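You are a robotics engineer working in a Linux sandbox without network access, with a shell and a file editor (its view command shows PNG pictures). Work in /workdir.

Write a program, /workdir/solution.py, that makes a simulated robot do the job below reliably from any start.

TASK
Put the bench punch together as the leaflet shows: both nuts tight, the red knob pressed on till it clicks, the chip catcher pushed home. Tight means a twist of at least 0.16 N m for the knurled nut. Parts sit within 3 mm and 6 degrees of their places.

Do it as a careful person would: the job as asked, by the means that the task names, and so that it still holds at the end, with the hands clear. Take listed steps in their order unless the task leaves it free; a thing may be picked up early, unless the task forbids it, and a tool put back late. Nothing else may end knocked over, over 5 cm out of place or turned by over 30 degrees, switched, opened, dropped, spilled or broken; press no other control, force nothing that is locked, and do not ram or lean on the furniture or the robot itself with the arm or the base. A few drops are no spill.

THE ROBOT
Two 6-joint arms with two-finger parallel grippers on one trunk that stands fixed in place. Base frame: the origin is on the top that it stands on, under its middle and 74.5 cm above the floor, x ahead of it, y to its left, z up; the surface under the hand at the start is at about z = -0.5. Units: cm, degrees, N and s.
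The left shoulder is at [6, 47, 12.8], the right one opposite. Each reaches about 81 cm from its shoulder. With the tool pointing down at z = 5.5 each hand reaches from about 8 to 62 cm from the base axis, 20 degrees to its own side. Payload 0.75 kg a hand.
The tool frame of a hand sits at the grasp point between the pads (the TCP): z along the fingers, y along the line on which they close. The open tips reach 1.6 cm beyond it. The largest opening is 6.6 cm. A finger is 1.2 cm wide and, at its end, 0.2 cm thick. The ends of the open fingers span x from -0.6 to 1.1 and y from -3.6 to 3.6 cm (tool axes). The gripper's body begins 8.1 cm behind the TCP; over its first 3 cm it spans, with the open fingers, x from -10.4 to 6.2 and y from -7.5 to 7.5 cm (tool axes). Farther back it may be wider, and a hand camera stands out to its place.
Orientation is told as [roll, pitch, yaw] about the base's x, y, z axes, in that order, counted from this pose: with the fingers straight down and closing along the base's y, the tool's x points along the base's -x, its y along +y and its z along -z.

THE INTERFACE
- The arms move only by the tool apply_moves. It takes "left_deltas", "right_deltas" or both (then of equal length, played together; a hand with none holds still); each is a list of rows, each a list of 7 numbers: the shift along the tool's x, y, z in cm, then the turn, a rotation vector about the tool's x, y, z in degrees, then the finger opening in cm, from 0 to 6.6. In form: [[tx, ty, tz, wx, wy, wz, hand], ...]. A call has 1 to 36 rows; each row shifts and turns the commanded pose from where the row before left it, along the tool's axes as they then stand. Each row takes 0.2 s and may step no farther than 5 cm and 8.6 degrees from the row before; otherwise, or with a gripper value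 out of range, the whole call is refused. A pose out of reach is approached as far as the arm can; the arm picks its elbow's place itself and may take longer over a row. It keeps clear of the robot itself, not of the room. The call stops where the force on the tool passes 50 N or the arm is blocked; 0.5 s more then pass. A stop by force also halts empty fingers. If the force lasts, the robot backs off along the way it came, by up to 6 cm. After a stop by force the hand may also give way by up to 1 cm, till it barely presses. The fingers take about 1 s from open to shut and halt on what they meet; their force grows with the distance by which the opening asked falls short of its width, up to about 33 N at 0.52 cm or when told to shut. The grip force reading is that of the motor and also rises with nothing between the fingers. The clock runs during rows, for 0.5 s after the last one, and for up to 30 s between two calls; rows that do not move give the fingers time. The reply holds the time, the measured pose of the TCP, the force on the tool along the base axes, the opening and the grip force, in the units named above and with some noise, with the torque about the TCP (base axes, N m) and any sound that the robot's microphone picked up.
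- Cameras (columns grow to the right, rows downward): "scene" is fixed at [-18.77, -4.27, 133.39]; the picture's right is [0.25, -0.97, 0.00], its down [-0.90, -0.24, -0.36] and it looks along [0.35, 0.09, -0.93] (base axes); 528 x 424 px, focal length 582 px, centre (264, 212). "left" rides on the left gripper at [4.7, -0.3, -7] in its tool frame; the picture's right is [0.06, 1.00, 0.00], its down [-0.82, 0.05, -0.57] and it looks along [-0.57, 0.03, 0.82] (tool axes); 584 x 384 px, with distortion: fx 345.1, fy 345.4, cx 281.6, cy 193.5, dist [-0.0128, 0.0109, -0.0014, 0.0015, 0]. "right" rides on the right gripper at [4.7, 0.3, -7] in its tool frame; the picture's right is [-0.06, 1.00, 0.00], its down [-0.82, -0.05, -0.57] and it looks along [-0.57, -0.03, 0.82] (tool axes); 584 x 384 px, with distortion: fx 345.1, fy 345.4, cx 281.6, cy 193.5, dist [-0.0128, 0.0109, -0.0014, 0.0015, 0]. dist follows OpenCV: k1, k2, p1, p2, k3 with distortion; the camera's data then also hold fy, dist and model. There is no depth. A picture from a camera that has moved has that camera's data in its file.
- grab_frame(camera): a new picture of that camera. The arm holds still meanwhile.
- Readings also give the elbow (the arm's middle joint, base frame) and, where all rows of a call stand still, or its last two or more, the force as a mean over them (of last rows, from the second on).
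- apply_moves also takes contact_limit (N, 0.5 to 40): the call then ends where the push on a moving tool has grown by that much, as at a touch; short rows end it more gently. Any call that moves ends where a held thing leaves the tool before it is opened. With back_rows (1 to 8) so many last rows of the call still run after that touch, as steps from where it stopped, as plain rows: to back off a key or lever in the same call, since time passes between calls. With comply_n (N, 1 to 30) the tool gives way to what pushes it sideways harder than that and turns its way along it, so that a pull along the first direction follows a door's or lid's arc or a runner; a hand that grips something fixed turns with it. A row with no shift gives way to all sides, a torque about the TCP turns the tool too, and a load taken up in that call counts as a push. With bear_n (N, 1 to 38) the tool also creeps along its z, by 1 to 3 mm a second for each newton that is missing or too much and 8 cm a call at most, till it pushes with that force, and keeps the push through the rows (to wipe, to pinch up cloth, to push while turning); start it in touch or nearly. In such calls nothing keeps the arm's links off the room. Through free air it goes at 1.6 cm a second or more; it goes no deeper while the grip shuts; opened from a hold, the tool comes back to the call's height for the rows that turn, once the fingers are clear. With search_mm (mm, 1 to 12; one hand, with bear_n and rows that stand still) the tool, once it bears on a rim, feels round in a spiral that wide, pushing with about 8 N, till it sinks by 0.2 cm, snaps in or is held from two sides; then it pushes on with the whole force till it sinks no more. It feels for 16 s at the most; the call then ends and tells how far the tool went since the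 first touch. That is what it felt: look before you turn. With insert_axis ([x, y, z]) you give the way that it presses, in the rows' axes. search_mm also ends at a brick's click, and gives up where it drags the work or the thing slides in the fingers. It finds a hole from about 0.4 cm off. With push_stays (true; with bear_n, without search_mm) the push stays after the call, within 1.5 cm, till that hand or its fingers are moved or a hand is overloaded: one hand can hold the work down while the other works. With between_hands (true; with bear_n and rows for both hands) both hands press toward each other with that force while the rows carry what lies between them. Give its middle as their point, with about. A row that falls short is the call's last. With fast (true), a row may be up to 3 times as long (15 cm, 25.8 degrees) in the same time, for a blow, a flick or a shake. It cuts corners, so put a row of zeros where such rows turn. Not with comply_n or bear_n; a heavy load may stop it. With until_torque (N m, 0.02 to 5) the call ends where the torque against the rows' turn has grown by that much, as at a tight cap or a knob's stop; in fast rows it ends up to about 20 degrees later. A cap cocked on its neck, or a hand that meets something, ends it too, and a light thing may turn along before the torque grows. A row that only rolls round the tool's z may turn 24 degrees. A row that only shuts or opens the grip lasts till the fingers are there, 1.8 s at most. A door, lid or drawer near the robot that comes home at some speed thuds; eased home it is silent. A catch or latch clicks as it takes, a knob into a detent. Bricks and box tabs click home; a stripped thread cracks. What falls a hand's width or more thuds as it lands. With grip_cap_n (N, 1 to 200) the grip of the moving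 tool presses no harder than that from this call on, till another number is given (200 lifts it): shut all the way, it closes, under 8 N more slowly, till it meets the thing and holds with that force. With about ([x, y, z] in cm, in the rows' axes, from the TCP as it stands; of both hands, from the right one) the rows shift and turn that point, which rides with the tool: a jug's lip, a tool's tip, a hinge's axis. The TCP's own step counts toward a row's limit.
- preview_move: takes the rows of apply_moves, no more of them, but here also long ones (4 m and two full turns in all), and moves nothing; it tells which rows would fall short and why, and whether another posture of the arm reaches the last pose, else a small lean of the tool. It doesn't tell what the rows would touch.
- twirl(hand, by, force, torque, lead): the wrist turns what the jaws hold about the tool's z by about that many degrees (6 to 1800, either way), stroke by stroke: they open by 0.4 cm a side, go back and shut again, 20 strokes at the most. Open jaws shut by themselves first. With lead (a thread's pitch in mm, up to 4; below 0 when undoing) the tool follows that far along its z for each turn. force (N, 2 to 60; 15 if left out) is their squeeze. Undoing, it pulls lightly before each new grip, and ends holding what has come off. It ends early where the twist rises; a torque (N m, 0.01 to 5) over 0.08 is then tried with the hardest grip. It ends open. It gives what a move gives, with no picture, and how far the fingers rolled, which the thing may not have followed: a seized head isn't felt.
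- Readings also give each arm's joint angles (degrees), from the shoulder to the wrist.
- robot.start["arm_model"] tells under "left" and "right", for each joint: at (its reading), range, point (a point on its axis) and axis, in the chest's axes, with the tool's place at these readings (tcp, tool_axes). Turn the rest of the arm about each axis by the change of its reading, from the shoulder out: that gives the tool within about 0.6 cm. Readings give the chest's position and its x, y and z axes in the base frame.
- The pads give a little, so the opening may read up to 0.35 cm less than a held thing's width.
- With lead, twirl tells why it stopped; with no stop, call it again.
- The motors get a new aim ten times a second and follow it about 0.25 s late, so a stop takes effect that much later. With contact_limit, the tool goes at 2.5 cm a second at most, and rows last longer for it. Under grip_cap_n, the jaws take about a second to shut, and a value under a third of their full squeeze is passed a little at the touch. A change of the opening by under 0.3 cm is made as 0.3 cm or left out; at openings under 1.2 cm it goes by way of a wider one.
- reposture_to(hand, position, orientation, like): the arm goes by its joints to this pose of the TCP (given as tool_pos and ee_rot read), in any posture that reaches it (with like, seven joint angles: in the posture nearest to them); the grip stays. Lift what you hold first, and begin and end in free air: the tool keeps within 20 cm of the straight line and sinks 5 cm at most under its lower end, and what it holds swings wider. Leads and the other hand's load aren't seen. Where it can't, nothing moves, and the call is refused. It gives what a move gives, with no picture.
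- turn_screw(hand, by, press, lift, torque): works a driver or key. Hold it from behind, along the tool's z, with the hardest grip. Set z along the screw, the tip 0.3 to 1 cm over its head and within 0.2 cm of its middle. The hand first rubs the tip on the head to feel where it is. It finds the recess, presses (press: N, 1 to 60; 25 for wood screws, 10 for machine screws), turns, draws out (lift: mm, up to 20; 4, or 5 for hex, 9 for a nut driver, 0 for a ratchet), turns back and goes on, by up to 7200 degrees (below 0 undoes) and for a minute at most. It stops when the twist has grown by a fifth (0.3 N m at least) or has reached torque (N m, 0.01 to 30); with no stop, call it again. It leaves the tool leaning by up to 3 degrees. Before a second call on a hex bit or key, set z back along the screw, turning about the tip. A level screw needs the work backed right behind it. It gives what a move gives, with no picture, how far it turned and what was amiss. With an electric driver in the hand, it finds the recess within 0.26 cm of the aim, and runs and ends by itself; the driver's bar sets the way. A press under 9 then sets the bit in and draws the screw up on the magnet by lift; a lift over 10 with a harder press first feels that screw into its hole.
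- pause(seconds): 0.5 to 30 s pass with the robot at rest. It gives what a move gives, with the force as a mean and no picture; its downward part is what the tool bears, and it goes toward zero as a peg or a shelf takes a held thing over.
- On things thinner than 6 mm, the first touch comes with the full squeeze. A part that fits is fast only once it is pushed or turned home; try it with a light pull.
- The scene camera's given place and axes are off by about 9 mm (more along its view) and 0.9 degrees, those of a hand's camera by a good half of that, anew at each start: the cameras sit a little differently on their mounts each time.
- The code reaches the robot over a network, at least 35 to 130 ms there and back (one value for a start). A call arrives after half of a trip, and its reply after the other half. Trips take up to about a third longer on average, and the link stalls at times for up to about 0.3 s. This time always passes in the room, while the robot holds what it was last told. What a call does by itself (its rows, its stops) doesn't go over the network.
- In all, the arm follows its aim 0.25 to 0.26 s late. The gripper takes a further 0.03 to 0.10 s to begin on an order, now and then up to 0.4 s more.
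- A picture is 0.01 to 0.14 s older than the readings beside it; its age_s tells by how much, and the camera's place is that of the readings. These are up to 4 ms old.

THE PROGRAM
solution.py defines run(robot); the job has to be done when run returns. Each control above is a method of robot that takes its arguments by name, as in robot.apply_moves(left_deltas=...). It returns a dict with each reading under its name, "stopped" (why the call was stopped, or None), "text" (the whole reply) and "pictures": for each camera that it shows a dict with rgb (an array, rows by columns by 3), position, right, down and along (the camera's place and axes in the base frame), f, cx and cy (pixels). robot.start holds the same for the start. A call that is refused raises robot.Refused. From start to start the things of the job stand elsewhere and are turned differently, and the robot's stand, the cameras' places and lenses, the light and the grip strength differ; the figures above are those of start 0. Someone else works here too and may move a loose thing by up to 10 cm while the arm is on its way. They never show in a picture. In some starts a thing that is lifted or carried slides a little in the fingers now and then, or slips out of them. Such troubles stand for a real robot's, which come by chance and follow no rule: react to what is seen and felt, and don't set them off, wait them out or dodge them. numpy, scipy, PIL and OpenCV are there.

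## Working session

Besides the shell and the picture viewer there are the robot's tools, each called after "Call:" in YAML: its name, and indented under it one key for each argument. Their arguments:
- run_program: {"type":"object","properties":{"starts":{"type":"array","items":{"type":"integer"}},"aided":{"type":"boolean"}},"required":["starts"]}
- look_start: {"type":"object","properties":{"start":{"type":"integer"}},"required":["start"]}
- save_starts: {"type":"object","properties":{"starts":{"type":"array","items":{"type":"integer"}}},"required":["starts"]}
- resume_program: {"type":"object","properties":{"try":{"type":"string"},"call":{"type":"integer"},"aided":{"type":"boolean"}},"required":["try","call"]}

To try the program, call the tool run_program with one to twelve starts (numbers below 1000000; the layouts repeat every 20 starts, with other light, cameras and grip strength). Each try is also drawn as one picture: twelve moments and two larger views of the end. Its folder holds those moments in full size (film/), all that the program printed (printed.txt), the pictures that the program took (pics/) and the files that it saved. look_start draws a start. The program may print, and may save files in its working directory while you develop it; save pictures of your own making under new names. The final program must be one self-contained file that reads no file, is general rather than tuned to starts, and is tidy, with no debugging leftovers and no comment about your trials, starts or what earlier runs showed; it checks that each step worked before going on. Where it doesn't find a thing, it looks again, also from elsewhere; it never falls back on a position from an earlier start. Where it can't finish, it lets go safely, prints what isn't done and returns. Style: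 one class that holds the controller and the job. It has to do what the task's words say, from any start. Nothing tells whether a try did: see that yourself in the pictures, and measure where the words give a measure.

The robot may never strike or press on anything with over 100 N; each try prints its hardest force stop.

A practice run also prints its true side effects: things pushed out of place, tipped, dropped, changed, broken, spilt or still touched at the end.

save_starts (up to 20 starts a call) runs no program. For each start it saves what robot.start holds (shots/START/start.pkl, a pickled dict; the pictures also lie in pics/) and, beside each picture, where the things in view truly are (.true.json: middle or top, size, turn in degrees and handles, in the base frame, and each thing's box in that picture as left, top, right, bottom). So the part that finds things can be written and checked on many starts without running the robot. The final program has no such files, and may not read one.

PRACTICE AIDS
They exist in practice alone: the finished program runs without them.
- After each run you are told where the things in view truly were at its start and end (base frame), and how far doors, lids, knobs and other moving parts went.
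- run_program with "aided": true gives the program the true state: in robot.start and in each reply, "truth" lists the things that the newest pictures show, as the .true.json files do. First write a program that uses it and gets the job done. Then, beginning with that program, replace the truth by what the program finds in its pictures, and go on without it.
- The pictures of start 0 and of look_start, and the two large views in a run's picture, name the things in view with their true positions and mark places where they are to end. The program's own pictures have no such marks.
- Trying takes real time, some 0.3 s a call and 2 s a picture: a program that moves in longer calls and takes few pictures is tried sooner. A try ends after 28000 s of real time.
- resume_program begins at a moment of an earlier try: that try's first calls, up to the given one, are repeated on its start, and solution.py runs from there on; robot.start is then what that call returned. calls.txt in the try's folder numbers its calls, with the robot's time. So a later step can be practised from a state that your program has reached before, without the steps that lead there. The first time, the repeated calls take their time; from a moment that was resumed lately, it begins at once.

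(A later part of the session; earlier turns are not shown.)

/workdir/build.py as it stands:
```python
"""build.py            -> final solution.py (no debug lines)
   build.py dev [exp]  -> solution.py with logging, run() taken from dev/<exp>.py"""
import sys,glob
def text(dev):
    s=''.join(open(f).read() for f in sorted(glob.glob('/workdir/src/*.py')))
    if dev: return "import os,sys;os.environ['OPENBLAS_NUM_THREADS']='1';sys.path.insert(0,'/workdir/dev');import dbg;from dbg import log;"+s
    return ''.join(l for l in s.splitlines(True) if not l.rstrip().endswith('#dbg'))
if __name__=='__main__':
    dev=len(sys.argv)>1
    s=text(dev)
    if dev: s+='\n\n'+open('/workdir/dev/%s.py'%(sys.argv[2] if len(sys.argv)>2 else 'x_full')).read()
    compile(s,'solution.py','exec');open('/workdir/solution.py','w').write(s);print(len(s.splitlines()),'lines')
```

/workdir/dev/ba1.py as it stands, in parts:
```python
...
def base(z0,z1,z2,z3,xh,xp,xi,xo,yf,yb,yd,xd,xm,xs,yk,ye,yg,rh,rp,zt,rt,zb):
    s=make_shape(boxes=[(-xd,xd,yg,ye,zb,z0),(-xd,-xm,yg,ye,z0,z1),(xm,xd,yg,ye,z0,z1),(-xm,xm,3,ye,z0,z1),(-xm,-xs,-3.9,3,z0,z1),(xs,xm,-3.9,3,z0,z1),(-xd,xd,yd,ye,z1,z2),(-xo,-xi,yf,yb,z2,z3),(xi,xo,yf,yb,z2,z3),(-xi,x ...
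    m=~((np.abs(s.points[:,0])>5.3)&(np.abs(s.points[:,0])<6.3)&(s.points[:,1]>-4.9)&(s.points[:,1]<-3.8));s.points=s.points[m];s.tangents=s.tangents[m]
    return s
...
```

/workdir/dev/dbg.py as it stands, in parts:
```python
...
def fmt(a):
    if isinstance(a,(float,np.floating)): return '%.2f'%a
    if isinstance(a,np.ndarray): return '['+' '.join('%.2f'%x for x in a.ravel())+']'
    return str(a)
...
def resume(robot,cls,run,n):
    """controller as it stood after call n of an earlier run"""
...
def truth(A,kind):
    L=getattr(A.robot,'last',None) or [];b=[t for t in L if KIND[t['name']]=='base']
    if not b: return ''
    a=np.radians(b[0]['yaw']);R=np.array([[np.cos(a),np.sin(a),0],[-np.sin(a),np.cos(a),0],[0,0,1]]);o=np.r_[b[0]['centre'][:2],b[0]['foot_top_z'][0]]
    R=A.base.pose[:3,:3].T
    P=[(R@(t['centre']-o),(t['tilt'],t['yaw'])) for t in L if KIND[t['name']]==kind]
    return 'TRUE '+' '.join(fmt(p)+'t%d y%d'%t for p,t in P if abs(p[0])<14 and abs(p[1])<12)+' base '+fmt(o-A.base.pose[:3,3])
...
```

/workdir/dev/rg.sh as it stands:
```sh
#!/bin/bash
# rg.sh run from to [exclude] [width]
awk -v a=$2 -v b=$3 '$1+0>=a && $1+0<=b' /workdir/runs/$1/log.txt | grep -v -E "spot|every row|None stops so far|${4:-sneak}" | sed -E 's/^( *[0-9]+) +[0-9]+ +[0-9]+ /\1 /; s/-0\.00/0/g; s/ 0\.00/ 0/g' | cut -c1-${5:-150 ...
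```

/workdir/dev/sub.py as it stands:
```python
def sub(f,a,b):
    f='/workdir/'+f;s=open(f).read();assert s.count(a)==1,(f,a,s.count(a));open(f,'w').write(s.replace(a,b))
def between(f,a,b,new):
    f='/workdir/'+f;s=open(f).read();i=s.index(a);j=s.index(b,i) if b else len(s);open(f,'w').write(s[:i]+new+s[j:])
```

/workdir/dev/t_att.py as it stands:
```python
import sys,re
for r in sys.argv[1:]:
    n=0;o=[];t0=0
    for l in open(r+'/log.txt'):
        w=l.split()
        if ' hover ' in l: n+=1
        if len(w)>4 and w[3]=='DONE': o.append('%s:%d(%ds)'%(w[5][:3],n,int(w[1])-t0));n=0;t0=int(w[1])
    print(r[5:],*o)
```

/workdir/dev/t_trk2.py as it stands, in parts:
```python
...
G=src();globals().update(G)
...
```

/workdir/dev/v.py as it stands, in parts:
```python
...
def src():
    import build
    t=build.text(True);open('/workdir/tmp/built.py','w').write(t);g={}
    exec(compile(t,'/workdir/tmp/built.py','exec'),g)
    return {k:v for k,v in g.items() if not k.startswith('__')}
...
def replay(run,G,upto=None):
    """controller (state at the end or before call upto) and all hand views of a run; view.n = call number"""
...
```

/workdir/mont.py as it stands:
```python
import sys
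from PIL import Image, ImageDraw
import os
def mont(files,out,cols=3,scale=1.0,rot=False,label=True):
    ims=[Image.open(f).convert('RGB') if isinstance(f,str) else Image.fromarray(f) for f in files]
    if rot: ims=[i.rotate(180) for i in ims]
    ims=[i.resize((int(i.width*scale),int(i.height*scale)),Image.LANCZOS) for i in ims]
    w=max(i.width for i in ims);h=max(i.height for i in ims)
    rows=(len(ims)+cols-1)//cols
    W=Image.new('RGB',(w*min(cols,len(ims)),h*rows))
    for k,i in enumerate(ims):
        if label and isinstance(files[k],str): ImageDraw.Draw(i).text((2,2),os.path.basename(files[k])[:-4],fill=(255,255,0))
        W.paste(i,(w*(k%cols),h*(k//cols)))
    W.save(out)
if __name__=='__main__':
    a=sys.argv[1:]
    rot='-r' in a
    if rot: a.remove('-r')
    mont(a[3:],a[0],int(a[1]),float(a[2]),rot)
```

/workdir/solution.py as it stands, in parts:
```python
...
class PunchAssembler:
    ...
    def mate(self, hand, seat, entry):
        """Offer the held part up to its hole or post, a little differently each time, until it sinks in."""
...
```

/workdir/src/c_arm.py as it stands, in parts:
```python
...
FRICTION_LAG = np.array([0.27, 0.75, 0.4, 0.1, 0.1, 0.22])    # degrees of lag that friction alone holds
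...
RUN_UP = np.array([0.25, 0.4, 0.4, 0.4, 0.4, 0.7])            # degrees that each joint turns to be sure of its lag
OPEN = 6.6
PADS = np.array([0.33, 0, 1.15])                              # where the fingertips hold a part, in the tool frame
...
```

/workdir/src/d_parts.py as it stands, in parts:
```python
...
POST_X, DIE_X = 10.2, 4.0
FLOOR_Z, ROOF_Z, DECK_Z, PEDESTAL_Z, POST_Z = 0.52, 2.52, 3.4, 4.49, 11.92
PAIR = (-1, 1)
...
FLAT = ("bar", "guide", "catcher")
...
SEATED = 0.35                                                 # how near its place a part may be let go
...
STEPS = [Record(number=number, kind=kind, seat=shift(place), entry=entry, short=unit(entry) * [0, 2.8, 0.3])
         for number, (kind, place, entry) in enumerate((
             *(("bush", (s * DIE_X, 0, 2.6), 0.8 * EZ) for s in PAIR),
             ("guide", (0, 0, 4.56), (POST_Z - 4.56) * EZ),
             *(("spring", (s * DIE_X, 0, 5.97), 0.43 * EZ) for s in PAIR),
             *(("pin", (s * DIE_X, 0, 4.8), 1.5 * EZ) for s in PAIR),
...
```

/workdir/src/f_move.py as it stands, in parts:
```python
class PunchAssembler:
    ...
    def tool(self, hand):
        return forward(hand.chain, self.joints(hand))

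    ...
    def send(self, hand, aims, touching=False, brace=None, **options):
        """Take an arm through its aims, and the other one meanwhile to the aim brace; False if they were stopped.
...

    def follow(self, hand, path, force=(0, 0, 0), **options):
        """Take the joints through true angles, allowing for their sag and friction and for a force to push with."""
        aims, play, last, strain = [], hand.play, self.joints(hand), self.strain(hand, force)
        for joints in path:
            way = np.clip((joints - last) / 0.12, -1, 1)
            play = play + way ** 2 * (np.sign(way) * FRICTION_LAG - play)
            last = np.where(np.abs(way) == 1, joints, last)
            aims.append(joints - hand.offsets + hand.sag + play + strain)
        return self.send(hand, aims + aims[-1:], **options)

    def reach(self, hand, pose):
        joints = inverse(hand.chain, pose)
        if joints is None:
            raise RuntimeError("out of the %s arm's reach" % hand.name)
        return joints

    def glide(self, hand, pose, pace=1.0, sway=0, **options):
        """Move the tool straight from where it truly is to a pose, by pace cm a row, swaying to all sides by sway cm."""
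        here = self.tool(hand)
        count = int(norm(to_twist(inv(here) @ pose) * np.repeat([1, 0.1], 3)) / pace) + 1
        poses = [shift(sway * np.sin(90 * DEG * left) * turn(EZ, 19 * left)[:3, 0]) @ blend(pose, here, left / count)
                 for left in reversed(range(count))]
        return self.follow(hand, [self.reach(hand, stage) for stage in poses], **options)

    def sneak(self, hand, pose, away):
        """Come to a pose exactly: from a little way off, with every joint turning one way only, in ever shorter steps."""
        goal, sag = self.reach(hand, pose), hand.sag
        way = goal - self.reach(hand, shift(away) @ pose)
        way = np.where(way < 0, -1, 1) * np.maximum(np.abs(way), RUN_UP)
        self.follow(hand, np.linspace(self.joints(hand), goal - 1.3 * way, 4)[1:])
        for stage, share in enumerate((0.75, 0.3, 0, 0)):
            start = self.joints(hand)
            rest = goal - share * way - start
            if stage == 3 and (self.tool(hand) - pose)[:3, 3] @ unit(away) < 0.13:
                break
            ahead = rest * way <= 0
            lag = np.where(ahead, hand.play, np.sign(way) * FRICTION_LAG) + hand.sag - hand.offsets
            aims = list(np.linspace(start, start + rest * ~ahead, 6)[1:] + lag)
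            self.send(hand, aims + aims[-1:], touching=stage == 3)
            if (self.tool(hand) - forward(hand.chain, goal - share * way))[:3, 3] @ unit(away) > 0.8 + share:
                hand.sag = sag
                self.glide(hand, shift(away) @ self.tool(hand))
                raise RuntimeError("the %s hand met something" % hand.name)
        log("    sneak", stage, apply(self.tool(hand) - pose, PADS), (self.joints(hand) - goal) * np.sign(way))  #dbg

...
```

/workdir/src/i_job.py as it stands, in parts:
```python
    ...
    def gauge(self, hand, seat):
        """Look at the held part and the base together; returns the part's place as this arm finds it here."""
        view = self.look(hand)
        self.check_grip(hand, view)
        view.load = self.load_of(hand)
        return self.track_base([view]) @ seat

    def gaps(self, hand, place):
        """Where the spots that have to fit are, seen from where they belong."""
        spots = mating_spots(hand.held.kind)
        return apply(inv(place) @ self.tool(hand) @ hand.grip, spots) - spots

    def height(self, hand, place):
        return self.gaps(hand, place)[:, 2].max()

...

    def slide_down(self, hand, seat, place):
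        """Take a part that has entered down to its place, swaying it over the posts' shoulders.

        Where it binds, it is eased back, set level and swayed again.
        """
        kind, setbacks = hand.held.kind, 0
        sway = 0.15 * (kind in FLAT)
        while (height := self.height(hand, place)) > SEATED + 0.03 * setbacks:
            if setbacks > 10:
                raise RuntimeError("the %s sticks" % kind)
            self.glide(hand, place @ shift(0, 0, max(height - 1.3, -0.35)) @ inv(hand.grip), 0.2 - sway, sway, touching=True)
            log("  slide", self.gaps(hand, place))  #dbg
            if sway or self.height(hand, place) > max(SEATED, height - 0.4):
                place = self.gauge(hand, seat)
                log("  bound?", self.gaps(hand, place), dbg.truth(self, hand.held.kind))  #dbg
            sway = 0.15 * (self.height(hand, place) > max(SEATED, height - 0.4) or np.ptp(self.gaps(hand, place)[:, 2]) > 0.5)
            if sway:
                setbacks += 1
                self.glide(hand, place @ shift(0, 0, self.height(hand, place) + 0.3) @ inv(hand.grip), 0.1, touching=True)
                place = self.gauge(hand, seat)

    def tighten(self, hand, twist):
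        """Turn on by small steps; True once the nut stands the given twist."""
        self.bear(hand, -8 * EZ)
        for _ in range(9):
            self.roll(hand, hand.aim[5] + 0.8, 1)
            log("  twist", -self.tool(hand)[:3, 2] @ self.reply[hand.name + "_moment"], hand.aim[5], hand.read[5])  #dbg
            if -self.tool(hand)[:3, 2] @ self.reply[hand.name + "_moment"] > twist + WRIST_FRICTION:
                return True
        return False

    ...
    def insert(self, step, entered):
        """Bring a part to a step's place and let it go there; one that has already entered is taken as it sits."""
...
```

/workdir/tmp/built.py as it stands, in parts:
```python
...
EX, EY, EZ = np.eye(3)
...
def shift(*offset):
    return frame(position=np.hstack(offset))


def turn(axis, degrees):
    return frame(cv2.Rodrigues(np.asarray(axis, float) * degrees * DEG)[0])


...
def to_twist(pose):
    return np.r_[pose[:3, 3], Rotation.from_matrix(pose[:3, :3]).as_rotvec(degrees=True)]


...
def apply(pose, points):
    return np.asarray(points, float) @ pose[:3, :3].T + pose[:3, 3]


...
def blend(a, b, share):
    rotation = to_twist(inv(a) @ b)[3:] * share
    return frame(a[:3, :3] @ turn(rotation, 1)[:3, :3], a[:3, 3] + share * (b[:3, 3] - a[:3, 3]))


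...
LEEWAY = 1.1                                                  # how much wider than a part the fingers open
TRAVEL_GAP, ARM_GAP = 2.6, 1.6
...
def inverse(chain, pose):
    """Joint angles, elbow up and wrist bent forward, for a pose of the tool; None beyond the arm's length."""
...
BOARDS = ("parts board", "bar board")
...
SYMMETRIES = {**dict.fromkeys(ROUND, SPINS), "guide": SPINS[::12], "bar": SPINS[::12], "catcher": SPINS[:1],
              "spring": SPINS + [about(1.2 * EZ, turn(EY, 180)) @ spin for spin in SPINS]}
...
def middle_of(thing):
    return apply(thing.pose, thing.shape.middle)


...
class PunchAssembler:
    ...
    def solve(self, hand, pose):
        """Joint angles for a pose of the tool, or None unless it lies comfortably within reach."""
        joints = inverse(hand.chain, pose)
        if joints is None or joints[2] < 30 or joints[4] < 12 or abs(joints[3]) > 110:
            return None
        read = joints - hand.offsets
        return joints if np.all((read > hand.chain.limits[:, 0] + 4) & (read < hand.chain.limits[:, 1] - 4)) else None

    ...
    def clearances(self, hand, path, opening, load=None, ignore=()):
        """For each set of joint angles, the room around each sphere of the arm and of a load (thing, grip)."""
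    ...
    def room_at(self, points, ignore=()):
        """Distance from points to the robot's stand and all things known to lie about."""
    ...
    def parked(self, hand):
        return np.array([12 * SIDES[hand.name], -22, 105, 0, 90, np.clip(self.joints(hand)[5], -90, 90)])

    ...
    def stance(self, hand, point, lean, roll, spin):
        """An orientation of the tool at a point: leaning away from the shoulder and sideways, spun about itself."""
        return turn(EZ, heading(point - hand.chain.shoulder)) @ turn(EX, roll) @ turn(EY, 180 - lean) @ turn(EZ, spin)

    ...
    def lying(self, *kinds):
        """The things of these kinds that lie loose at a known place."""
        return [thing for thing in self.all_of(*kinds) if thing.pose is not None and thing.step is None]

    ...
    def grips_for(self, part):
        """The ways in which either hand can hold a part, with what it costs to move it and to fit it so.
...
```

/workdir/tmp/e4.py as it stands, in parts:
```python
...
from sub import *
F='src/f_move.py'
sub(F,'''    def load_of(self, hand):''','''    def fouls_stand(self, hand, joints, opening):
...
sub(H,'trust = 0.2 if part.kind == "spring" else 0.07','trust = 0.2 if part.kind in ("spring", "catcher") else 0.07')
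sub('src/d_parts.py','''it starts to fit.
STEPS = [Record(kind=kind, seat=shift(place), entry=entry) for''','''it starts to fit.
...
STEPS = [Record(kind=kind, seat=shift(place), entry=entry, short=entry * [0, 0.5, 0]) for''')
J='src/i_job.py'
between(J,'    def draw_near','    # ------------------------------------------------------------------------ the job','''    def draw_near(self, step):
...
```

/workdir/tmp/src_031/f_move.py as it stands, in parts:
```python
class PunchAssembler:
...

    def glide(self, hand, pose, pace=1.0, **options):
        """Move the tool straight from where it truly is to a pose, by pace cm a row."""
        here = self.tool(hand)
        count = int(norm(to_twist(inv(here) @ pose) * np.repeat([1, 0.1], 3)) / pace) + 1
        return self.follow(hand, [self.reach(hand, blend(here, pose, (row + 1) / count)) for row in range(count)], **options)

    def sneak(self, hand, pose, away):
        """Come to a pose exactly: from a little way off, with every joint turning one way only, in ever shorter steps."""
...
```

```bash
cd /workdir && cat > tmp/e.py <<'E'
import sys;sys.path.insert(0,'/workdir/dev')
from sub import *
f='src/f_move.py'
between(f,'    def glide(','    def sneak(','''    def glide(self, hand, pose, pace=1.0, **options):
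        """Move the tool straight from where it truly is to a pose, by pace cm a row."""
        here = self.tool(hand)
        count = int(norm(to_twist(inv(here) @ pose) * np.repeat([1, 0.1], 3)) / pace) + 1
        return self.follow(hand, [self.reach(hand, blend(here, pose, (row + 1) / count)) for row in range(count)], **options)

''')
between(f,'    def follow(','    def reach(','''    def follow(self, hand, path, force=(0, 0, 0), wiggle=0, **options):
        """Take the joints through true angles, allowing for their sag and friction and for a force to push with.

        Meanwhile the wrist may wiggle by some degrees.
        """
        aims, play, last, strain = [], hand.play, self.joints(hand), self.strain(hand, force)
        for row, joints in enumerate(path, 1 - len(path)):
            way = np.clip((joints - last) / 0.12, -1, 1)
            play = play + way ** 2 * (np.sign(way) * FRICTION_LAG - play)
            last = np.where(np.abs(way) == 1, joints, last)
            aims.append(joints - hand.offsets + hand.sag + play + strain + wiggle * np.sin(row * WIGGLE_RATES))
        return self.send(hand, aims + aims[-1:], **options)

''')
sub('src/c_arm.py','OPEN = 6.6','WIGGLE_RATES = np.array([0, 0, 0, 1.05, 1.4, 0.75])           # radians of phase for each row\nOPEN = 6.6')
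sub('src/d_parts.py','FLOOR_Z, ROOF_Z, DECK_Z, PEDESTAL_Z, POST_Z = 0.52, 2.52, 3.4, 4.49, 11.92','FLOOR_Z, ROOF_Z, DECK_Z, PEDESTAL_Z, SHOULDER_Z, POST_Z = 0.52, 2.52, 3.4, 4.49, 10.75, 11.92')
between('src/i_job.py','    def slide_down(','    def tighten(','''    def slide_down(self, hand, seat, place):
        """Take a part that has entered down to its place, wiggling it over the posts' shoulders and wherever it binds.

        If one end has caught, the part is set level again.
        """
        kind, shoulder, setbacks, bound = hand.held.kind, SHOULDER_Z - seat[2, 3], 0, False
        while (height := self.height(hand, place)) > SEATED + 0.03 * setbacks:
            if setbacks > 8 or height + seat[2, 3] > POST_Z:
                raise RuntimeError("the %s sticks" % kind)
            above, askew = kind in FLAT and height > shoulder - 0.3, np.ptp(self.gaps(hand, place)[:, 2]) > 0.6
            goal = min(height, shoulder) if askew and above else height - 0.3 if askew else max(height - 1.3, -0.35)
            wiggle = 0.8 * (above or askew or bound)
            self.glide(hand, place @ shift(0, 0, goal) @ inv(hand.grip), 0.04 if wiggle else 0.2, wiggle=wiggle, touching=True)
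            log("  slide", goal, self.gaps(hand, place))  #dbg
            if wiggle or self.height(hand, place) > max(SEATED, height - 0.5):
                place = self.gauge(hand, seat)
                log("  bound?", self.gaps(hand, place), dbg.truth(self, hand.held.kind))  #dbg
            bound = self.height(hand, place) > height - 0.4
            setbacks += bound

''')
E
python3 tmp/e.py; cat > dev/x_led.py <<'E'
import traceback
def run(robot):
    A=dbg.resume(robot,PunchAssembler,'031_start42',171);rng=np.random.default_rng(0)
    try:
        h=[h for h in A.hands if h.held][0];s=STEPS[2];place=A.gauge(h,s.seat);G=globals()
        for r in range(12):
            b=A.base.pose;seat=s.seat@shift(turn(EZ,r*75)[:3,0]*.13);place=A.gauge(h,seat);t=A.reply['time']
            if r%3==2:
                for z in (5.6,5.0): A.glide(h,place@shift(0.1,0,z)@inv(h.grip),.2,touching=True)
                place=A.gauge(h,seat)
            log('TRIAL',r,A.gaps(h,place)[:,2]);G['SEATED']=5.8
            A.slide_down(h,seat,place);log('took',A.reply['time']-t,to_twist(inv(b)@A.base.pose)[[0,1,5]])
            A.glide(h,place@shift(0,0,6.55)@inv(h.grip),.1,wiggle=.5,touching=True)
        G['SEATED']=.35;A.slide_down(h,s.seat,A.gauge(h,s.seat))
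    except Exception: log(traceback.format_exc());print('EXC')
E
python3 build.py dev x_led
```

```text
1929 lines
```

Call:
resume_program:
  try: "031_start42"
  call: 171
  aided: true

```text
start 42: the program ran to its end; ended at 563 s after 67 calls; force stops 0; side effects: pp guide is still touched; picture: runs/036_start42/film.png
truly, at the start (base frame, cm): bench punch base middle [28.4, 2.4, 5.8], turned -77.0 degrees; chip catcher middle [25.3, 33.7, 1.5], turned 96.0 degrees; guide block middle [43.2, 41.3, 2.3], turned -89.0 degrees; press bar middle [32.6, 34.6, 2.3], turned -83.0 degrees; die bush middle [41.1, -15.3, 1.5], turned 71.0 degrees; punch spring middle [21.2, -14.4, 1.8], turned -4.0 degrees; cutter pin middle [20.6, -17.6, 3.0], turned 96.0 degrees; die bush middle [36.6, -11.9, 0.8], turned -1.0 degrees; punch spring middle [24.5, -25.6, 1.8], turned -54.0 degrees; cutter pin middle [38.0, -22.9, 3.0], turned 158.0 degrees; knurled nut middle [26.9, -12.9, 1.1], turned 84.0 degrees; knurled nut middle [17.7, -28.9, 0.9], turned -32.0 degrees; palm knob middle [25.8, 24.4, 2.0], turned 176.0 degrees; punch parts board middle [32.5, -22.5, 1.6], turned -94.0 degrees; punch bar board middle [34.1, 31.5, 0.7], turned -83.0 degrees; punch leaflet middle [60.3, 1.2, 13.1], turned -91.0 degrees
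truly, at the end (base frame, cm): bench punch base middle [28.4, 2.4, 5.8], turned -76.0 degrees; chip catcher middle [25.3, 33.7, 1.5], turned 96.0 degrees; guide block middle [28.4, 2.3, 5.4], turned -76.0 degrees; press bar middle [32.6, 34.6, 2.3], turned -83.0 degrees; die bush middle [27.5, 6.3, 3.3], turned 10.0 degrees; punch spring middle [21.2, -14.4, 1.8], turned -4.0 degrees; cutter pin middle [20.6, -17.6, 3.0], turned 96.0 degrees; punch spring middle [24.5, -25.6, 1.8], turned -54.0 degrees; cutter pin middle [38.0, -22.9, 3.0], turned 158.0 degrees; knurled nut middle [26.9, -12.9, 1.1], turned 84.0 degrees; knurled nut middle [17.7, -28.9, 0.9], turned -32.0 degrees; palm knob middle [25.8, 24.4, 2.0], turned 176.0 degrees; punch parts board middle [32.5, -22.5, 1.6], turned -94.0 degrees; punch bar board middle [34.1, 31.5, 0.7], turned -83.0 degrees; punch leaflet middle [60.3, 1.2, 13.1], turned -91.0 degrees
```

```bash
cd /workdir && dev/rg.sh 036_start42 0 2000 "sneak|in hand|base [01]\.|down" 130 | sed 's/TRUE.*//'
```

```text
 173 TRIAL 0 [6.82 6.83]
 174   slide 5.53 [-0.09 -0.07 5.44 -0.09 0.04 5.35]
 175   bound? [-0.08 -0.10 5.42 -0.08 0 5.36] 
 175 took 8.50 [0 0 -0.06]
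 177 TRIAL 1 [6.54 6.49]
 178   slide 5.24 [-0.02 -0.14 5.01 -0.02 -0.11 5.10]
 179   bound? [0.02 -0.17 4.98 0.02 -0.09 5.10] 
 179 took 8.00 [-0.02 -0.01 -0.07]
 184 TRIAL 2 [5.49 4.45]
 184 took 4.40 [-0.03 -0.01 0.06]
 186 TRIAL 3 [6.56 6.62]
 187   slide 5.32 [0.08 0.03 5.24 0.08 0.10 5.33]
 188   bound? [0.05 0.03 5.28 0.05 0.10 5.31] 
 188 took 7.80 [0.07 0.01 0.05]
 190 TRIAL 4 [6.61 6.86]
 191   slide 5.56 [-0.04 0.06 5.45 -0.04 0.07 5.34]
 192   bound? [-0.06 0.04 5.43 -0.06 0.05 5.35] 
 192 took 7.40 [0.01 0 0.07]
 197 TRIAL 5 [6.17 6.20]
 198   slide 4.90 [0.02 0 5.99 0.01 -0.02 6.32]
 199   bound? [-0.04 -0.02 6.15 -0.04 -0.02 6.18] 
 200   slide 4.88 [-0.07 -0.05 4.72 -0.08 -0.01 4.58]
 201   bound? [-0.08 -0.06 4.72 -0.08 0.01 4.60] 
 201 took 20.40 [-0.01 0 -0.03]
 203 TRIAL 6 [6.37 6.29]
 204   slide 5.07 [0.07 -0.12 5.02 0.07 -0.11 5.02]
 205   bound? [0.10 -0.15 5.01 0.10 -0.09 5.01] 
 205 took 7.80 [-0.01 0 0.02]
 207 TRIAL 7 [6.39 6.36]
 208   slide 5.09 [0.09 -0.07 5.17 0.09 -0.03 5.26]
 209   bound? [0.10 -0.11 5.17 0.10 -0.04 5.21] 
 209 took 8.00 [0.01 0.02 -0.01]
 214 TRIAL 8 [5.14 5.22]
 214 took 3.90 [0.00 -0.04 0.05]
 216 TRIAL 9 [6.49 6.44]
 217   slide 5.19 [-0.01 0.07 5.19 -0.01 0.12 5.18]
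 218   bound? [-0.02 0.07 5.19 -0.02 0.14 5.20] 
 218 took 8.00 [0.02 0 -0.03]
 220 TRIAL 10 [6.41 6.28]
 221   slide 5.11 [-0.03 -0.10 4.97 -0.03 -0.04 4.92]
 222   bound? [-0.02 -0.13 4.95 -0.02 -0.06 4.95] 
 222 took 7.70 [-0.01 0.01 0.06]
 227 TRIAL 11 [6.14 6.18]
 228   slide 4.88 [0.09 -0.20 4.70 0.09 -0.16 4.75]
 229   bound? [0.09 -0.20 4.70 0.09 -0.11 4.72] 
 229 took 12.10 [0 0 0.01]
 232   slide 5.19 [-0.02 -0.10 5.15 -0.02 -0.01 5.11]
 233   bound? [-0.05 -0.08 5.16 -0.05 0 5.10] 
 234   slide 3.86 [0.09 0.01 3.97 0.09 0.01 3.97]
 235   slide 2.67 [0.08 0.07 2.75 0.08 0.04 2.83]
 236   slide 1.53 [0.01 -0.02 1.66 0.01 0 1.67]
 237   slide 0.37 [0.08 -0.03 0.50 0.08 0.01 0.51]
 238   slide -0.35 [0.07 0.01 0.12 0.07 0.04 0.07]
```

```bash
cd /workdir
python3 build.py dev x_full; python3 -m pyflakes solution.py 2>&1 | head
```

```text
1919 lines
python3.13: No module named pyflakes
```

Call:
run_program:
  starts: [46,48,50,51]
  aided: true

```text
start 46: the program ran to its end; ended at 1713 s after 851 calls; force stops 0; side effects: none; picture: runs/037_start46/film.png
truly, at the start (base frame, cm): bench punch base middle [33.1, -3.2, 5.6], turned -32.0 degrees; chip catcher middle [24.8, 35.5, 1.3], turned -84.0 degrees; guide block middle [45.0, 28.2, 2.3], turned 91.0 degrees; press bar middle [36.4, 22.6, 2.5], turned -91.0 degrees; die bush middle [40.9, -29.5, 1.3], turned 3.0 degrees; punch spring middle [30.5, -28.3, 1.7], turned -172.0 degrees; cutter pin middle [22.5, -23.6, 2.8], turned 139.0 degrees; die bush middle [32.2, -35.6, 1.3], turned -64.0 degrees; punch spring middle [38.3, -36.0, 1.7], turned 44.0 degrees; cutter pin middle [32.3, -22.7, 2.8], turned -150.0 degrees; knurled nut middle [27.1, -22.7, 1.2], turned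 -34.0 degrees; knurled nut middle [20.6, -33.9, 0.5], turned -178.0 degrees; palm knob middle [24.6, 23.0, 1.8], turned 128.0 degrees; punch bar board middle [34.2, 22.6, 0.6], turned -91.0 degrees; punch parts board middle [35.2, -29.2, 1.5], turned -91.0 degrees; punch leaflet middle [60.2, -12.0, 12.9], turned -91.0 degrees
truly, at the end (base frame, cm): bench punch base middle [33.1, -2.8, 5.6], turned -32.0 degrees; chip catcher middle [31.9, -4.7, 1.3], turned -32.0 degrees; guide block middle [33.1, -2.7, 5.2], turned -32.0 degrees; press bar middle [33.2, -2.8, 10.2], turned -32.0 degrees; die bush middle [29.8, -0.6, 3.1], turned 45.0 degrees; punch spring middle [29.7, -0.5, 6.9], turned 63.0 degrees; punch spring middle [36.6, -4.9, 6.9], turned 88.0 degrees; cutter pin middle [29.7, -0.5, 6.8], turned -137.0 degrees; knurled nut middle [24.5, 2.6, 11.1], turned -1.0 degrees; knurled nut middle [41.8, -8.1, 11.1], turned -149.0 degrees; palm knob middle [33.2, -2.8, 11.7], turned 126.0 degrees; punch parts board middle [35.2, -29.2, 1.5], turned -91.0 degrees; punch bar board middle [34.2, 22.6, 0.6], turned -91.0 degrees
The bench punch is together.

start 48: the program ran to its end; ended at 1965 s after 963 calls; force stops 0; side effects: none; picture: runs/037_start48/film.png
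truly, at the start (base frame, cm): bench punch base middle [22.8, -3.9, 5.3], turned 36.0 degrees; chip catcher middle [19.4, 30.6, 1.0], turned -149.0 degrees; guide block middle [39.8, 30.2, 1.8], turned -107.0 degrees; press bar middle [30.3, 23.1, 2.2], turned -97.0 degrees; die bush middle [16.0, -24.1, 1.0], turned -97.0 degrees; punch spring middle [25.7, -24.9, 1.3], turned -97.0 degrees; cutter pin middle [24.3, -21.1, 2.5], turned 31.0 degrees; die bush middle [19.8, -35.3, 1.0], turned -160.0 degrees; punch spring middle [27.6, -29.3, 1.3], turned -79.0 degrees; cutter pin middle [29.4, -40.0, 1.7], turned -16.0 degrees; knurled nut middle [12.1, -20.0, 0.8], turned -46.0 degrees; knurled nut middle [8.9, -31.3, 0.8], turned 24.0 degrees; palm knob middle [17.1, 14.3, 1.5], turned 58.0 degrees; punch bar board middle [28.1, 23.3, 0.2], turned -97.0 degrees; punch leaflet middle [49.5, -6.6, 12.6], turned -97.0 degrees; punch parts board middle [21.8, -28.0, 1.1], turned -97.0 degrees
truly, at the end (base frame, cm): bench punch base middle [22.8, -3.9, 5.3], turned 36.0 degrees; chip catcher middle [24.1, -5.8, 0.9], turned 36.0 degrees; guide block middle [22.8, -4.0, 4.8], turned 36.0 degrees; press bar middle [22.8, -4.0, 9.8], turned -144.0 degrees; die bush middle [19.5, -6.4, 2.8], turned -17.0 degrees; punch spring middle [19.6, -6.3, 6.5], turned -110.0 degrees; cutter pin middle [19.6, -6.3, 6.4], turned 38.0 degrees; die bush middle [26.0, -1.6, 2.8], turned -79.0 degrees; punch spring middle [26.1, -1.6, 6.5], turned -142.0 degrees; cutter pin middle [26.0, -1.7, 6.4], turned 76.0 degrees; knurled nut middle [14.6, -9.9, 10.8], turned -37.0 degrees; knurled nut middle [31.1, 2.1, 10.8], turned -13.0 degrees; palm knob middle [22.8, -4.0, 11.4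], turned 64.0 degrees; punch parts board middle [21.8, -28.0, 1.1], turned -97.0 degrees; punch bar board middle [28.1, 23.3, 0.2], turned -97.0 degrees
The bench punch is together.

start 50: the program ran to its end; ended at 1783 s after 835 calls; force stops 0; side effects: none; picture: runs/037_start50/film.png
truly, at the start (base frame, cm): bench punch base middle [31.6, -4.4, 5.7], turned -15.0 degrees; chip catcher middle [21.1, 31.7, 1.4], turned -85.0 degrees; guide block middle [48.1, 31.4, 1.3], turned 64.0 degrees; press bar middle [36.2, 24.7, 2.6], turned -88.0 degrees; die bush middle [29.5, -15.5, 0.6], turned -113.0 degrees; punch spring middle [43.8, -19.9, 1.7], turned -142.0 degrees; cutter pin middle [23.8, -23.9, 2.9], turned 132.0 degrees; die bush middle [38.1, -29.0, 1.4], turned 14.0 degrees; punch spring middle [20.0, -29.8, 0.5], turned -88.0 degrees; cutter pin middle [45.3, -35.1, 2.9], turned 152.0 degrees; knurled nut middle [21.6, -35.0, 0.8], turned -44.0 degrees; knurled nut middle [26.7, -31.6, 1.2], turned -88.0 degrees; palm knob middle [24.2, 14.7, 1.9], turned 3.0 degrees; punch parts board middle [35.6, -27.8, 1.5], turned -88.0 degrees; punch bar board middle [34.0, 24.6, 0.6], turned -88.0 degrees; punch leaflet middle [61.1, -4.1, 13.0], turned -89.0 degrees
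truly, at the end (base frame, cm): bench punch base middle [31.6, -4.5, 5.7], turned -15.0 degrees; chip catcher middle [31.1, -6.7, 1.3], turned -15.0 degrees; guide block middle [31.6, -4.4, 5.2], turned 165.0 degrees; press bar middle [31.6, -4.5, 10.3], turned -15.0 degrees; punch spring middle [27.7, -3.4, 6.9], turned -131.0 degrees; punch spring middle [35.5, -5.4, 6.9], turned 92.0 degrees; knurled nut middle [41.5, -7.1, 11.2], turned 90.0 degrees; knurled nut middle [21.7, -2.0, 11.2], turned -34.0 degrees; palm knob middle [31.6, -4.5, 11.8], turned 4.0 degrees; punch parts board middle [35.6, -27.8, 1.5], turned -88.0 degrees; punch bar board middle [34.0, 24.6, 0.6], turned -88.0 degrees
The bench punch is together.

start 51: the program ran to its end; ended at 1291 s after 712 calls; force stops 0; side effects: none; picture: runs/037_start51/film.png
truly, at the start (base frame, cm): bench punch base middle [25.1, 3.7, 5.0], turned -178.0 degrees; chip catcher middle [15.3, 30.4, 0.7], turned 13.0 degrees; guide block middle [34.0, 23.5, 1.7], turned -92.0 degrees; press bar middle [26.4, 23.7, 1.9], turned -92.0 degrees; die bush middle [16.3, -20.4, 0.7], turned -171.0 degrees; punch spring middle [25.8, -24.3, 1.0], turned -133.0 degrees; cutter pin middle [34.0, -27.1, 2.2], turned 101.0 degrees; die bush middle [16.6, -35.7, 0.7], turned 3.0 degrees; punch spring middle [10.0, -33.6, -0.2], turned 91.0 degrees; cutter pin middle [33.4, -22.3, 2.2], turned 162.0 degrees; knurled nut middle [11.3, -27.2, 0.1], turned -105.0 degrees; knurled nut middle [27.2, -19.8, 0.5], turned -21.0 degrees; palm knob middle [20.0, 19.7, 1.2], turned 144.0 degrees; punch leaflet middle [51.1, -5.1, 12.3], turned -89.0 degrees; punch parts board middle [25.5, -27.9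, 0.8], turned -89.0 degrees; punch bar board middle [24.2, 23.8, -0.1], turned -92.0 degrees
truly, at the end (base frame, cm): bench punch base middle [25.0, 3.8, 5.0], turned -177.0 degrees; chip catcher middle [15.3, 30.4, 0.7], turned 13.0 degrees; guide block middle [25.0, 3.9, 4.5], turned 3.0 degrees; press bar middle [26.4, 23.7, 1.9], turned -92.0 degrees; punch spring middle [29.0, 4.1, 6.2], turned -85.0 degrees; cutter pin middle [34.0, -27.1, 2.2], turned 101.0 degrees; punch spring middle [10.0, -33.6, -0.2], turned 91.0 degrees; cutter pin middle [33.4, -22.3, 2.2], turned 162.0 degrees; knurled nut middle [11.3, -27.2, 0.1], turned -105.0 degrees; knurled nut middle [27.2, -19.8, 0.5], turned -21.0 degrees; palm knob middle [20.0, 19.7, 1.2], turned 144.0 degrees; punch parts board middle [25.5, -27.9, 0.8], turned -89.0 degrees; punch bar board middle [24.2, 23.8, -0.1], turned -92.0 degrees
Stopped, as no way was found to hold the spring. Not fitted: spring, pin, pin, bar, nut, nut, knob, catcher.
```

```bash
cd /workdir; python3 dev/t_att.py runs/037_* | cut -c1-220; grep TROUBLE runs/037_*/log.txt | cut -c1-140; grep -E "plan|inspect|TROUBLE|DONE" runs/037_start51/log.txt | sed -n '/DONE 3/,$p' | cut -c1-150 | head -50
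```

```text
037_start46 bus:1(190s) bus:1(58s) gui:1(84s) spr:2(173s) spr:2(89s) pin:1(70s) pin:2(89s) bar:1(75s) nut:1(302s) nut:1(293s) kno:2(97s) cat:0(186s)
037_start48 bus:1(209s) bus:1(63s) gui:1(89s) spr:1(69s) spr:3(200s) pin:2(92s) pin:1(217s) bar:1(73s) nut:1(325s) nut:2(319s) kno:1(98s) cat:0(203s)
037_start50 bus:1(192s) bus:1(139s) gui:1(95s) spr:1(71s) spr:5(154s) pin:1(76s) pin:1(73s) bar:1(75s) nut:1(283s) nut:1(337s) kno:1(90s) cat:0(190s)
037_start51 bus:2(215s) bus:2(75s) gui:2(99s) spr:1(64s)
runs/037_start46/log.txt: 188   405   74 TROUBLE 3 the spring does not sit right
runs/037_start48/log.txt: 220   503   80 TROUBLE 4 the spring does not sit right
runs/037_start48/log.txt: 384   823  110 TROUBLE 6 there is no room for the hand at the pin
runs/037_start51/log.txt: 281   565  110 TROUBLE 4 no way was found to hold the spring
runs/037_start51/log.txt: 367   710  142 TROUBLE 4 no way was found to hold the spring
runs/037_start51/log.txt: 453   855  176 TROUBLE 4 no way was found to hold the spring
runs/037_start51/log.txt: 539  1002  211 TROUBLE 4 no way was found to hold the spring
runs/037_start51/log.txt: 625  1144  242 TROUBLE 4 no way was found to hold the spring
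runs/037_start51/log.txt: 711  1285  271 TROUBLE 4 no way was found to hold the spring
 209   453   83 DONE 3 spring
 209   453   84 inspect spring 0
 217   466   87 inspect spring 0
 225   479   90 inspect spring 0
 233   491   93 inspect spring 0
 241   504   96 inspect spring 0
 249   516   98 inspect spring 0
 257   528  101 inspect spring 0
 265   541  104 inspect spring 0
 273   553  107 inspect spring 0
 281   565  110 inspect spring 0
 281   565  110 TROUBLE 4 no way was found to hold the spring
 295   596  116 inspect spring 0
 303   609  119 inspect spring 0
 311   622  122 inspect spring 0
 319   634  125 inspect spring 0
 327   647  128 inspect spring 0
 335   660  131 inspect spring 0
 343   672  133 inspect spring 0
 351   685  136 inspect spring 0
 359   698  139 inspect spring 0
 367   710  142 inspect spring 0
 367   710  142 TROUBLE 4 no way was found to hold the spring
 381   741  149 inspect spring 0
 389   754  152 inspect spring 0
 397   766  155 inspect spring 0
 405   779  157 inspect spring 0
 413   792  160 inspect spring 0
 421   804  163 inspect spring 0
 429   817  166 inspect spring 0
 437   830  169 inspect spring 0
 445   842  173 inspect spring 0
 453   855  176 inspect spring 0
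 453   855  176 TROUBLE 4 no way was found to hold the spring
 467   887  183 inspect spring 0
 475   900  186 inspect spring 0
 483   913  189 inspect spring 0
 491   926  192 inspect spring 0
 499   939  195 inspect spring 0
 507   952  198 inspect spring 0
 515   964  202 inspect spring 0
 523   978  205 inspect spring 0
 531   990  208 inspect spring 0
 539  1002  211 inspect spring 0
 539  1002  211 TROUBLE 4 no way was found to hold the spring
 553  1033  217 inspect spring 0
 561  1046  220 inspect spring 0
 569  1058  223 inspect spring 0
 577  1071  226 inspect spring 0
 585  1083  229 inspect spring 0
```

```bash
cd /workdir && cat dev/fake.py | head -60; cat > dev/t_near.py <<'E'
from v import *
import dbg
G=src();globals().update(G)
A,V,C=replay('037_start51',G,218)
part=A.lying('spring')[0];point=middle_of(part);print(point,part.pose[:3,2],A.table,part.merit);h=A.hands[1];lens=inv(h.mount)
print(h.chain.limits.T,h.chain.upper,h.chain.fore,h.chain.hand,h.chain.shoulder)
for distance in (15,20,25):
  for lean in (-55,-40,-25,-10,5,20,35,50):
    n=[0,0,0,0]
    for angles in itertools.product((lean,), (-20, 0, 20), range(-160, 161, 20)):
        pose = A.stance(h, point, *angles);pose = shift(point - apply(pose @ lens, EZ * distance)) @ pose;j=A.solve(h,pose)
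        if j is None: continue
        n[0]+=1;eye=pose@lens
        if A.room_at(point + np.outer(np.arange(2.5, distance, 0.5), -eye[:3, 2]),[part]).min()<=.3: continue
        n[1]+=1
        if A.clearances(h,[j],6.6).min()>TRAVEL_GAP: n[2]+=1
    print(distance,lean,n)
n=0
for g in A.grips_for(part):
    for tool in part.pose@SYMMETRIES['spring']@inv(g.pose):
        j=inverse(g.hand.chain,tool)
        if g.hand is h and tool[2,2]<-.3 and A.solve(h,tool) is not None and abs(tool[2,1])<.3: print(dbg.fmt(j),'%.2f'%tool[2,2],g.width,'%.2f'%A.clearances(h,[j],g.width+LEEWAY,ignore=[part]).min())
E
python3 dev/t_near.py | head -70
```

```text
"""kinematic stand-in robot for catching plain bugs; pictures are stale"""
from v import *
class Fake:
    Refused=ValueError
    def __init__(s,k,G):
        s.G=G;s.start=pickle.load(open(f'/workdir/shots/{k}/start.pkl','rb'));s.r=dict(s.start);s.P={h:pose(s.r,h) for h in('left','right')}
        s.M={h:np.linalg.inv(s.P[h])@camT(s.r['pictures'][h]) for h in s.P};s.t=0
    def apply_moves(s,**kw):
        for h in s.P:
            for row in kw.get(h+'_deltas',[]):
                assert np.linalg.norm(row[:3])<=5 and np.linalg.norm(row[3:6])<=8.6 and 0<=row[6]<=6.6,row
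                s.P[h]=s.P[h]@s.G['from_twist'](row[:6]);s.r[h+'_width']=row[6];s.t+=.2
            c=s.G['make_chain'](s.start,h);q=s.G['inverse'](c,s.P[h])*c.signs
            s.r[h+'_tool_pos']=s.P[h][:3,3];s.r[h+'_ee_rot']=Rot.from_matrix(s.P[h][:3,:3]@R0).as_euler('xyz',degrees=True);s.r[h+'_joint angles']=np.insert(q,2,0)
        s.t+=.5;s.r.update(time=s.t,stopped=None,text='',pictures={});return dict(s.r)
    def grab_frame(s,camera):
        p=dict(s.start['pictures'][camera]);C=s.P[camera]@s.M[camera]
        p.update(right=C[:3,0],down=C[:3,1],along=C[:3,2],position=C[:3,3],rgb=p['rgb']*0+100)
        return dict(pictures={camera:p},text='',stopped=None)Traceback (most recent call last):
  File "/workdir/dev/t_near.py", line 5, in <module>
    part=A.lying('spring')[0];point=middle_of(part);print(point,part.pose[:3,2],A.table,part.merit);h=A.hands[1];lens=inv(h.mount)
         ~~~~~~~~~~~~~~~~~^^^
IndexError: list index out of range
```

View /workdir/runs/037_start51/pics/000_scene.png

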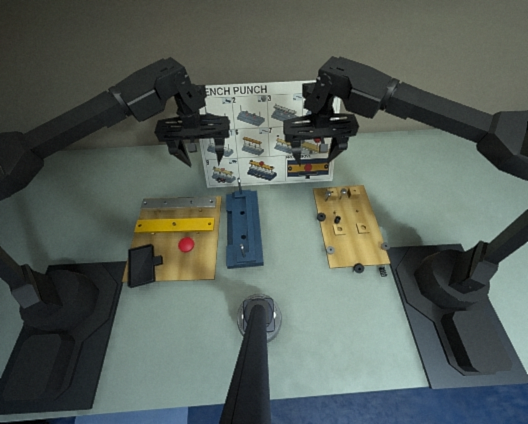

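```bash
cd /workdir && sed -i 's/G,218/G,205/; s/part=A.lying(.spring.)\[0\]/part=min(A.lying("spring"),key=lambda p:p.pose[0,3])/' dev/t_near.py; python3 dev/t_near.py | head -70; cat dev/t_stand.py | head -40
```

```text
[ 10.418 -33.711  -0.123] [-0.998  0.02   0.06 ] -0.9750276336722711 33.453438
[[-175. -104.    2. -175. -105. -175.]
 [ 175.   70.  178.  175.  126.  175.]] 30.593100529367728 29.99340094087364 19.97563015276364 [  6.   -47.01  12.8 ]
15 -55 [49, 43, 4, 0]
15 -40 [49, 49, 14, 0]
15 -25 [49, 49, 7, 0]
15 -10 [49, 48, 0, 0]
15 5 [49, 37, 0, 0]
15 20 [49, 31, 0, 0]
15 35 [19, 18, 0, 0]
15 50 [9, 5, 0, 0]
20 -55 [49, 43, 24, 0]
20 -40 [49, 49, 31, 0]
20 -25 [49, 49, 37, 0]
20 -10 [49, 45, 25, 0]
20 5 [48, 35, 14, 0]
20 20 [45, 29, 0, 0]
20 35 [44, 26, 0, 0]
20 50 [45, 18, 0, 0]
25 -55 [49, 43, 27, 0]
25 -40 [49, 49, 38, 0]
25 -25 [48, 48, 44, 0]
25 -10 [49, 45, 29, 0]
25 5 [48, 35, 21, 0]
25 20 [38, 23, 10, 0]
25 35 [40, 22, 0, 0]
25 50 [42, 17, 0, 0]
[23.67 15.47 145.87 31.56 70.58 -7.37] -0.57 1.64 -2.45
[30.82 15.76 142.47 26.89 72.42 11.26] -0.60 1.64 -2.02
[37.09 18.51 138.32 22.48 75.95 28.24] -0.58 1.64 -2.41
[129.39 2.96 157.73 -39.82 60.37 -16.08] -0.69 1.64 -2.23
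[138.06 2.04 162.55 -45.39 58.43 6.43] -0.66 1.64 -3.80
[123.06 7.19 152.29 -34.67 64.19 -34.96] -0.67 1.64 -0.80
[24.66 6.09 150.84 32.55 64.18 -4.95] -0.70 1.64 -0.10
[33.93 7.08 146.43 26.03 66.34 15.62] -0.73 1.64 0.28
[41.58 11.20 141.20 20.18 70.79 33.34] -0.70 1.64 -0.07
[121.93 -7.36 160.18 -37.80 55.31 -26.95] -0.80 1.64 -2.12
[132.42 -10.85 166.58 -45.90 53.24 -2.65] -0.77 1.64 -3.97
[115.31 -0.43 153.37 -31.21 60.30 -45.36] -0.78 1.64 -0.41
[26.95 -3.81 155.77 33.27 57.83 -1.19] -0.80 1.64 -0.09
[38.41 -1.59 150.29 24.35 60.29 21.73] -0.83 1.64 0.30
[47.16 4.28 144.00 17.04 65.77 39.97] -0.81 1.64 -0.05
[111.48 -16.49 161.75 -32.91 50.07 -42.37] -0.89 1.64 -2.28
[121.93 -24.37 169.62 -43.43 47.13 -18.61] -0.86 1.64 -4.47
[106.04 -6.52 153.81 -25.89 56.82 -58.14] -0.87 1.64 -0.04
[31.26 -14.23 160.50 33.02 51.38 5.17] -0.88 1.64 -1.63
[44.77 -9.96 153.90 21.13 54.31 30.65] -0.92 1.64 0.33
[54.04 -1.96 146.63 12.66 61.09 48.63] -0.89 1.64 -0.01
[97.88 -23.00 162.26 -23.50 45.28 -63.53] -0.96 1.64 -2.28
[103.68 -35.90 171.16 -32.95 39.04 -47.09] -0.92 1.64 -4.46
[95.50 -10.49 153.58 -18.54 54.28 -73.14] -0.93 1.64 0.00
[39.03 -24.94 164.80 30.05 44.52 16.79] -0.94 1.64 -1.94
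[53.66 -17.46 157.11 15.13 48.67 43.92] -0.97 1.64 -0.15
[62.36 -7.10 149.00 6.64 57.11 59.79] -0.94 1.64 0.03
[82.33 -25.49 161.64 -9.52 42.87 -89.52] -0.99 1.64 -2.07
[78.25 -40.33 170.82 -6.89 33.26 -93.54] -0.96 1.64 -4.37
[84.33 -11.97 152.69 -9.71 53.36 -89.45] -0.96 1.64 0.06
[52.81 -34.76 168.34 19.81 37.25 39.56] -0.96 1.64 -3.29
[65.63 -23.12 159.70 4.87 44.29 63.28] -1.00 1.64 -1.21
[72.11 -10.63 151.00 -1.13 54.37 73.60] -0.97 1.64 0.08
[67.34 -23.62 159.97 4.89 44.42 -115.01] -1.00 1.64 -1.43
[55.11 -35.78 168.71 19.02 37.31 -137.48] -0.96 1.64 -3.58
[73.42 -10.93 151.21 -0.72 54.46 -105.38] -0.97 1.64 0.07
[75.00 -40.35 170.62 -5.21 33.22 81.93] -0.96 1.64 -4.23
[80.38 -25.57 161.45 -9.44 42.91 88.45] -0.99 1.64 -1.95
[82.95 -12.03 152.50 -10.10 53.46 89.41] -0.96 1.64 0.06
[54.97 -18.37 157.44 15.27 49.01 -134.79] -0.97 1.64 -0.43
[40.31 -26.36 165.27 29.81 44.94 -161.50] -0.94 1.64 -2.34
[63.50 -7.69 149.24 7.06 57.38 -119.32] -0.94 1.64 -0.00
[100.86 -37.25 171.17 -31.95 39.10 129.08] -0.92 1.64 -4.51
from v import *
import dbg,re
G=src();globals().update(G)
for n in (73,86):
    A,c,C=at('025_start27',n,G);h=A.hands[0]
    S=gripper_spheres(h.width,inv(h.mount)[:3,3])
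    for q in (h.read,h.read+h.offsets):
        P,R=A.arm_spheres(h,q,S);d=distance_to(STAND,P)-R;k=d.argmin();print(q,d[k],k,S[min(k,len(S)-1)],P[k])
D=load(12);res=[]
for name,pole,L,t in D:
    h=A.hands[name=='right'];m=re.search(r'row (\d+)',t);k=int(m[1])-1 if m else None
    if k is None or k<4: continue
    q=inverse(h.chain,L[k]);S=gripper_spheres(3.0,inv(h.mount)[:3,3]);P,R=A.arm_spheres(h,q,S);d=distance_to(STAND,P)-R;j=d.argmin()
    res.append((d[j],pole,j,P[j]-(0 if pole else h.chain.shoulder*[1,1,0]),q))
res.sort(key=lambda r:-r[0])
for r in res[:25]: print(*[dbg.fmt(x) for x in r])
print(np.percentile([r[0] for r in res if not r[1]],[5,25,50,75,90,95]),np.percentile([r[0] for r in res if r[1]],[5,25,50,75,90,95]))Exception ignored on flushing sys.stdout:
BrokenPipeError: [Errno 32] Broken pipe
```

```bash
cd /workdir && cat > dev/t_near.py <<'E'
from v import *
import dbg
G=src();globals().update(G)
A,V,C=replay('037_start51',G,205)
part=min(A.lying("spring"),key=lambda p:p.pose[0,3]);point=middle_of(part);h=A.hands[1];lens=inv(h.mount)
print([(t.kind,dbg.fmt(t.pose[:3,3]),round(t.merit)) for t in A.things if t.pose is not None and t.kind in ('leaflet',)+FLAT+BOARDS],A.hands[0].read)
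A.hands[0].read=A.parked(A.hands[0])
for distance in (15,20,25):
  for lean in (-55,-40,-25,-10,5,20):
    o=[]
    for angles in itertools.product((lean,), (-40,-20, 0, 20,40), range(-160, 161, 20)):
        pose = A.stance(h, point, *angles);pose = shift(point - apply(pose @ lens, EZ * distance)) @ pose;j=A.solve(h,pose)
        if j is None: continue
        eye=pose@lens
        o.append((A.room_at(point + np.outer(np.arange(2.5, distance, 0.5), -eye[:3, 2]),[part]).min(),A.clearances(h,[j],6.6).min()))
    o=np.array(o);print(distance,lean,len(o),(o[:,0]>.3).sum(),((o[:,0]>.3)&(o[:,1]>2.6)).sum(),o[o[:,0]>.3][:,1].max())
E
python3 dev/t_near.py; dev/rg.sh 037_start51 209 225 XX 200 | head -30
```

```text
[('guide', '[25.37 3.77 3.58]', 161), ('bar', '[26.80 23.62 0.93]', 0), ('catcher', '[15.54 30.24 -0.21]', 0), ('parts board', '[25.79 -28.06 -0.98]', 0), ('bar board', '[24.53 23.62 -0.98]', 0), ('leaflet', '[41.12 -5.95 -0.44]', 145)] [ 11.964 -22.698 105.52    1.445  91.11  -91.262]
15 -55 81 69 4 3.2492006169854086
15 -40 81 79 17 4.347676191919055
15 -25 81 81 9 3.0221096066803774
15 -10 81 80 0 2.252461350137452
15 5 81 63 0 2.303862494230855
15 20 82 54 0 -0.045425886098716006
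20 -55 81 69 34 7.836684458758237
20 -40 81 79 47 6.28407424490486
20 -25 81 81 56 5.9053305641865075
20 -10 81 77 33 6.033628407986578
20 5 80 60 20 5.594098096670738
20 20 76 49 0 2.588321112891107
25 -55 81 69 39 10.9392430858985
25 -40 81 79 57 10.504754414904692
25 -25 79 79 66 9.889291744975674
25 -10 81 77 48 10.149196101581397
25 5 79 59 36 9.267960252240282
25 20 65 43 20 5.673845145249531
 209   base 0.66 631.39 True [0.01 0.08 0.04 0.06 -0.19 0.49]
 209   trace 20:0.1 20:0.1 19:0.1 20:0.1 20:0.1
 209 confirm spring 0.84 19.78 0.10 [0.04 -0.08 0.05 -0.13 0.12 0] TRUE [-4.01 -0.12 7.20]t0 y-85 base [-0.37 0.11 -0.02]
 209 DONE 3 spring
 209 inspect spring 0
 210   >> apply_moves None head pan, tilt: [-3.2, 59.8]
 212   >> apply_moves None head pan, tilt: [-3.2, 59.8]
 214   >> apply_moves None head pan, tilt: [-3.2, 59.8]
 216   >> apply_moves None head pan, tilt: [-3.2, 59.8]
 217 inspect spring 0
 218   >> apply_moves None head pan, tilt: [-3.2, 59.8]
 220   >> apply_moves None head pan, tilt: [-3.2, 59.8]
 222   >> apply_moves None head pan, tilt: [-3.2, 59.8]
 224   >> apply_moves None head pan, tilt: [-3.2, 59.8]
 225 inspect spring 0
```

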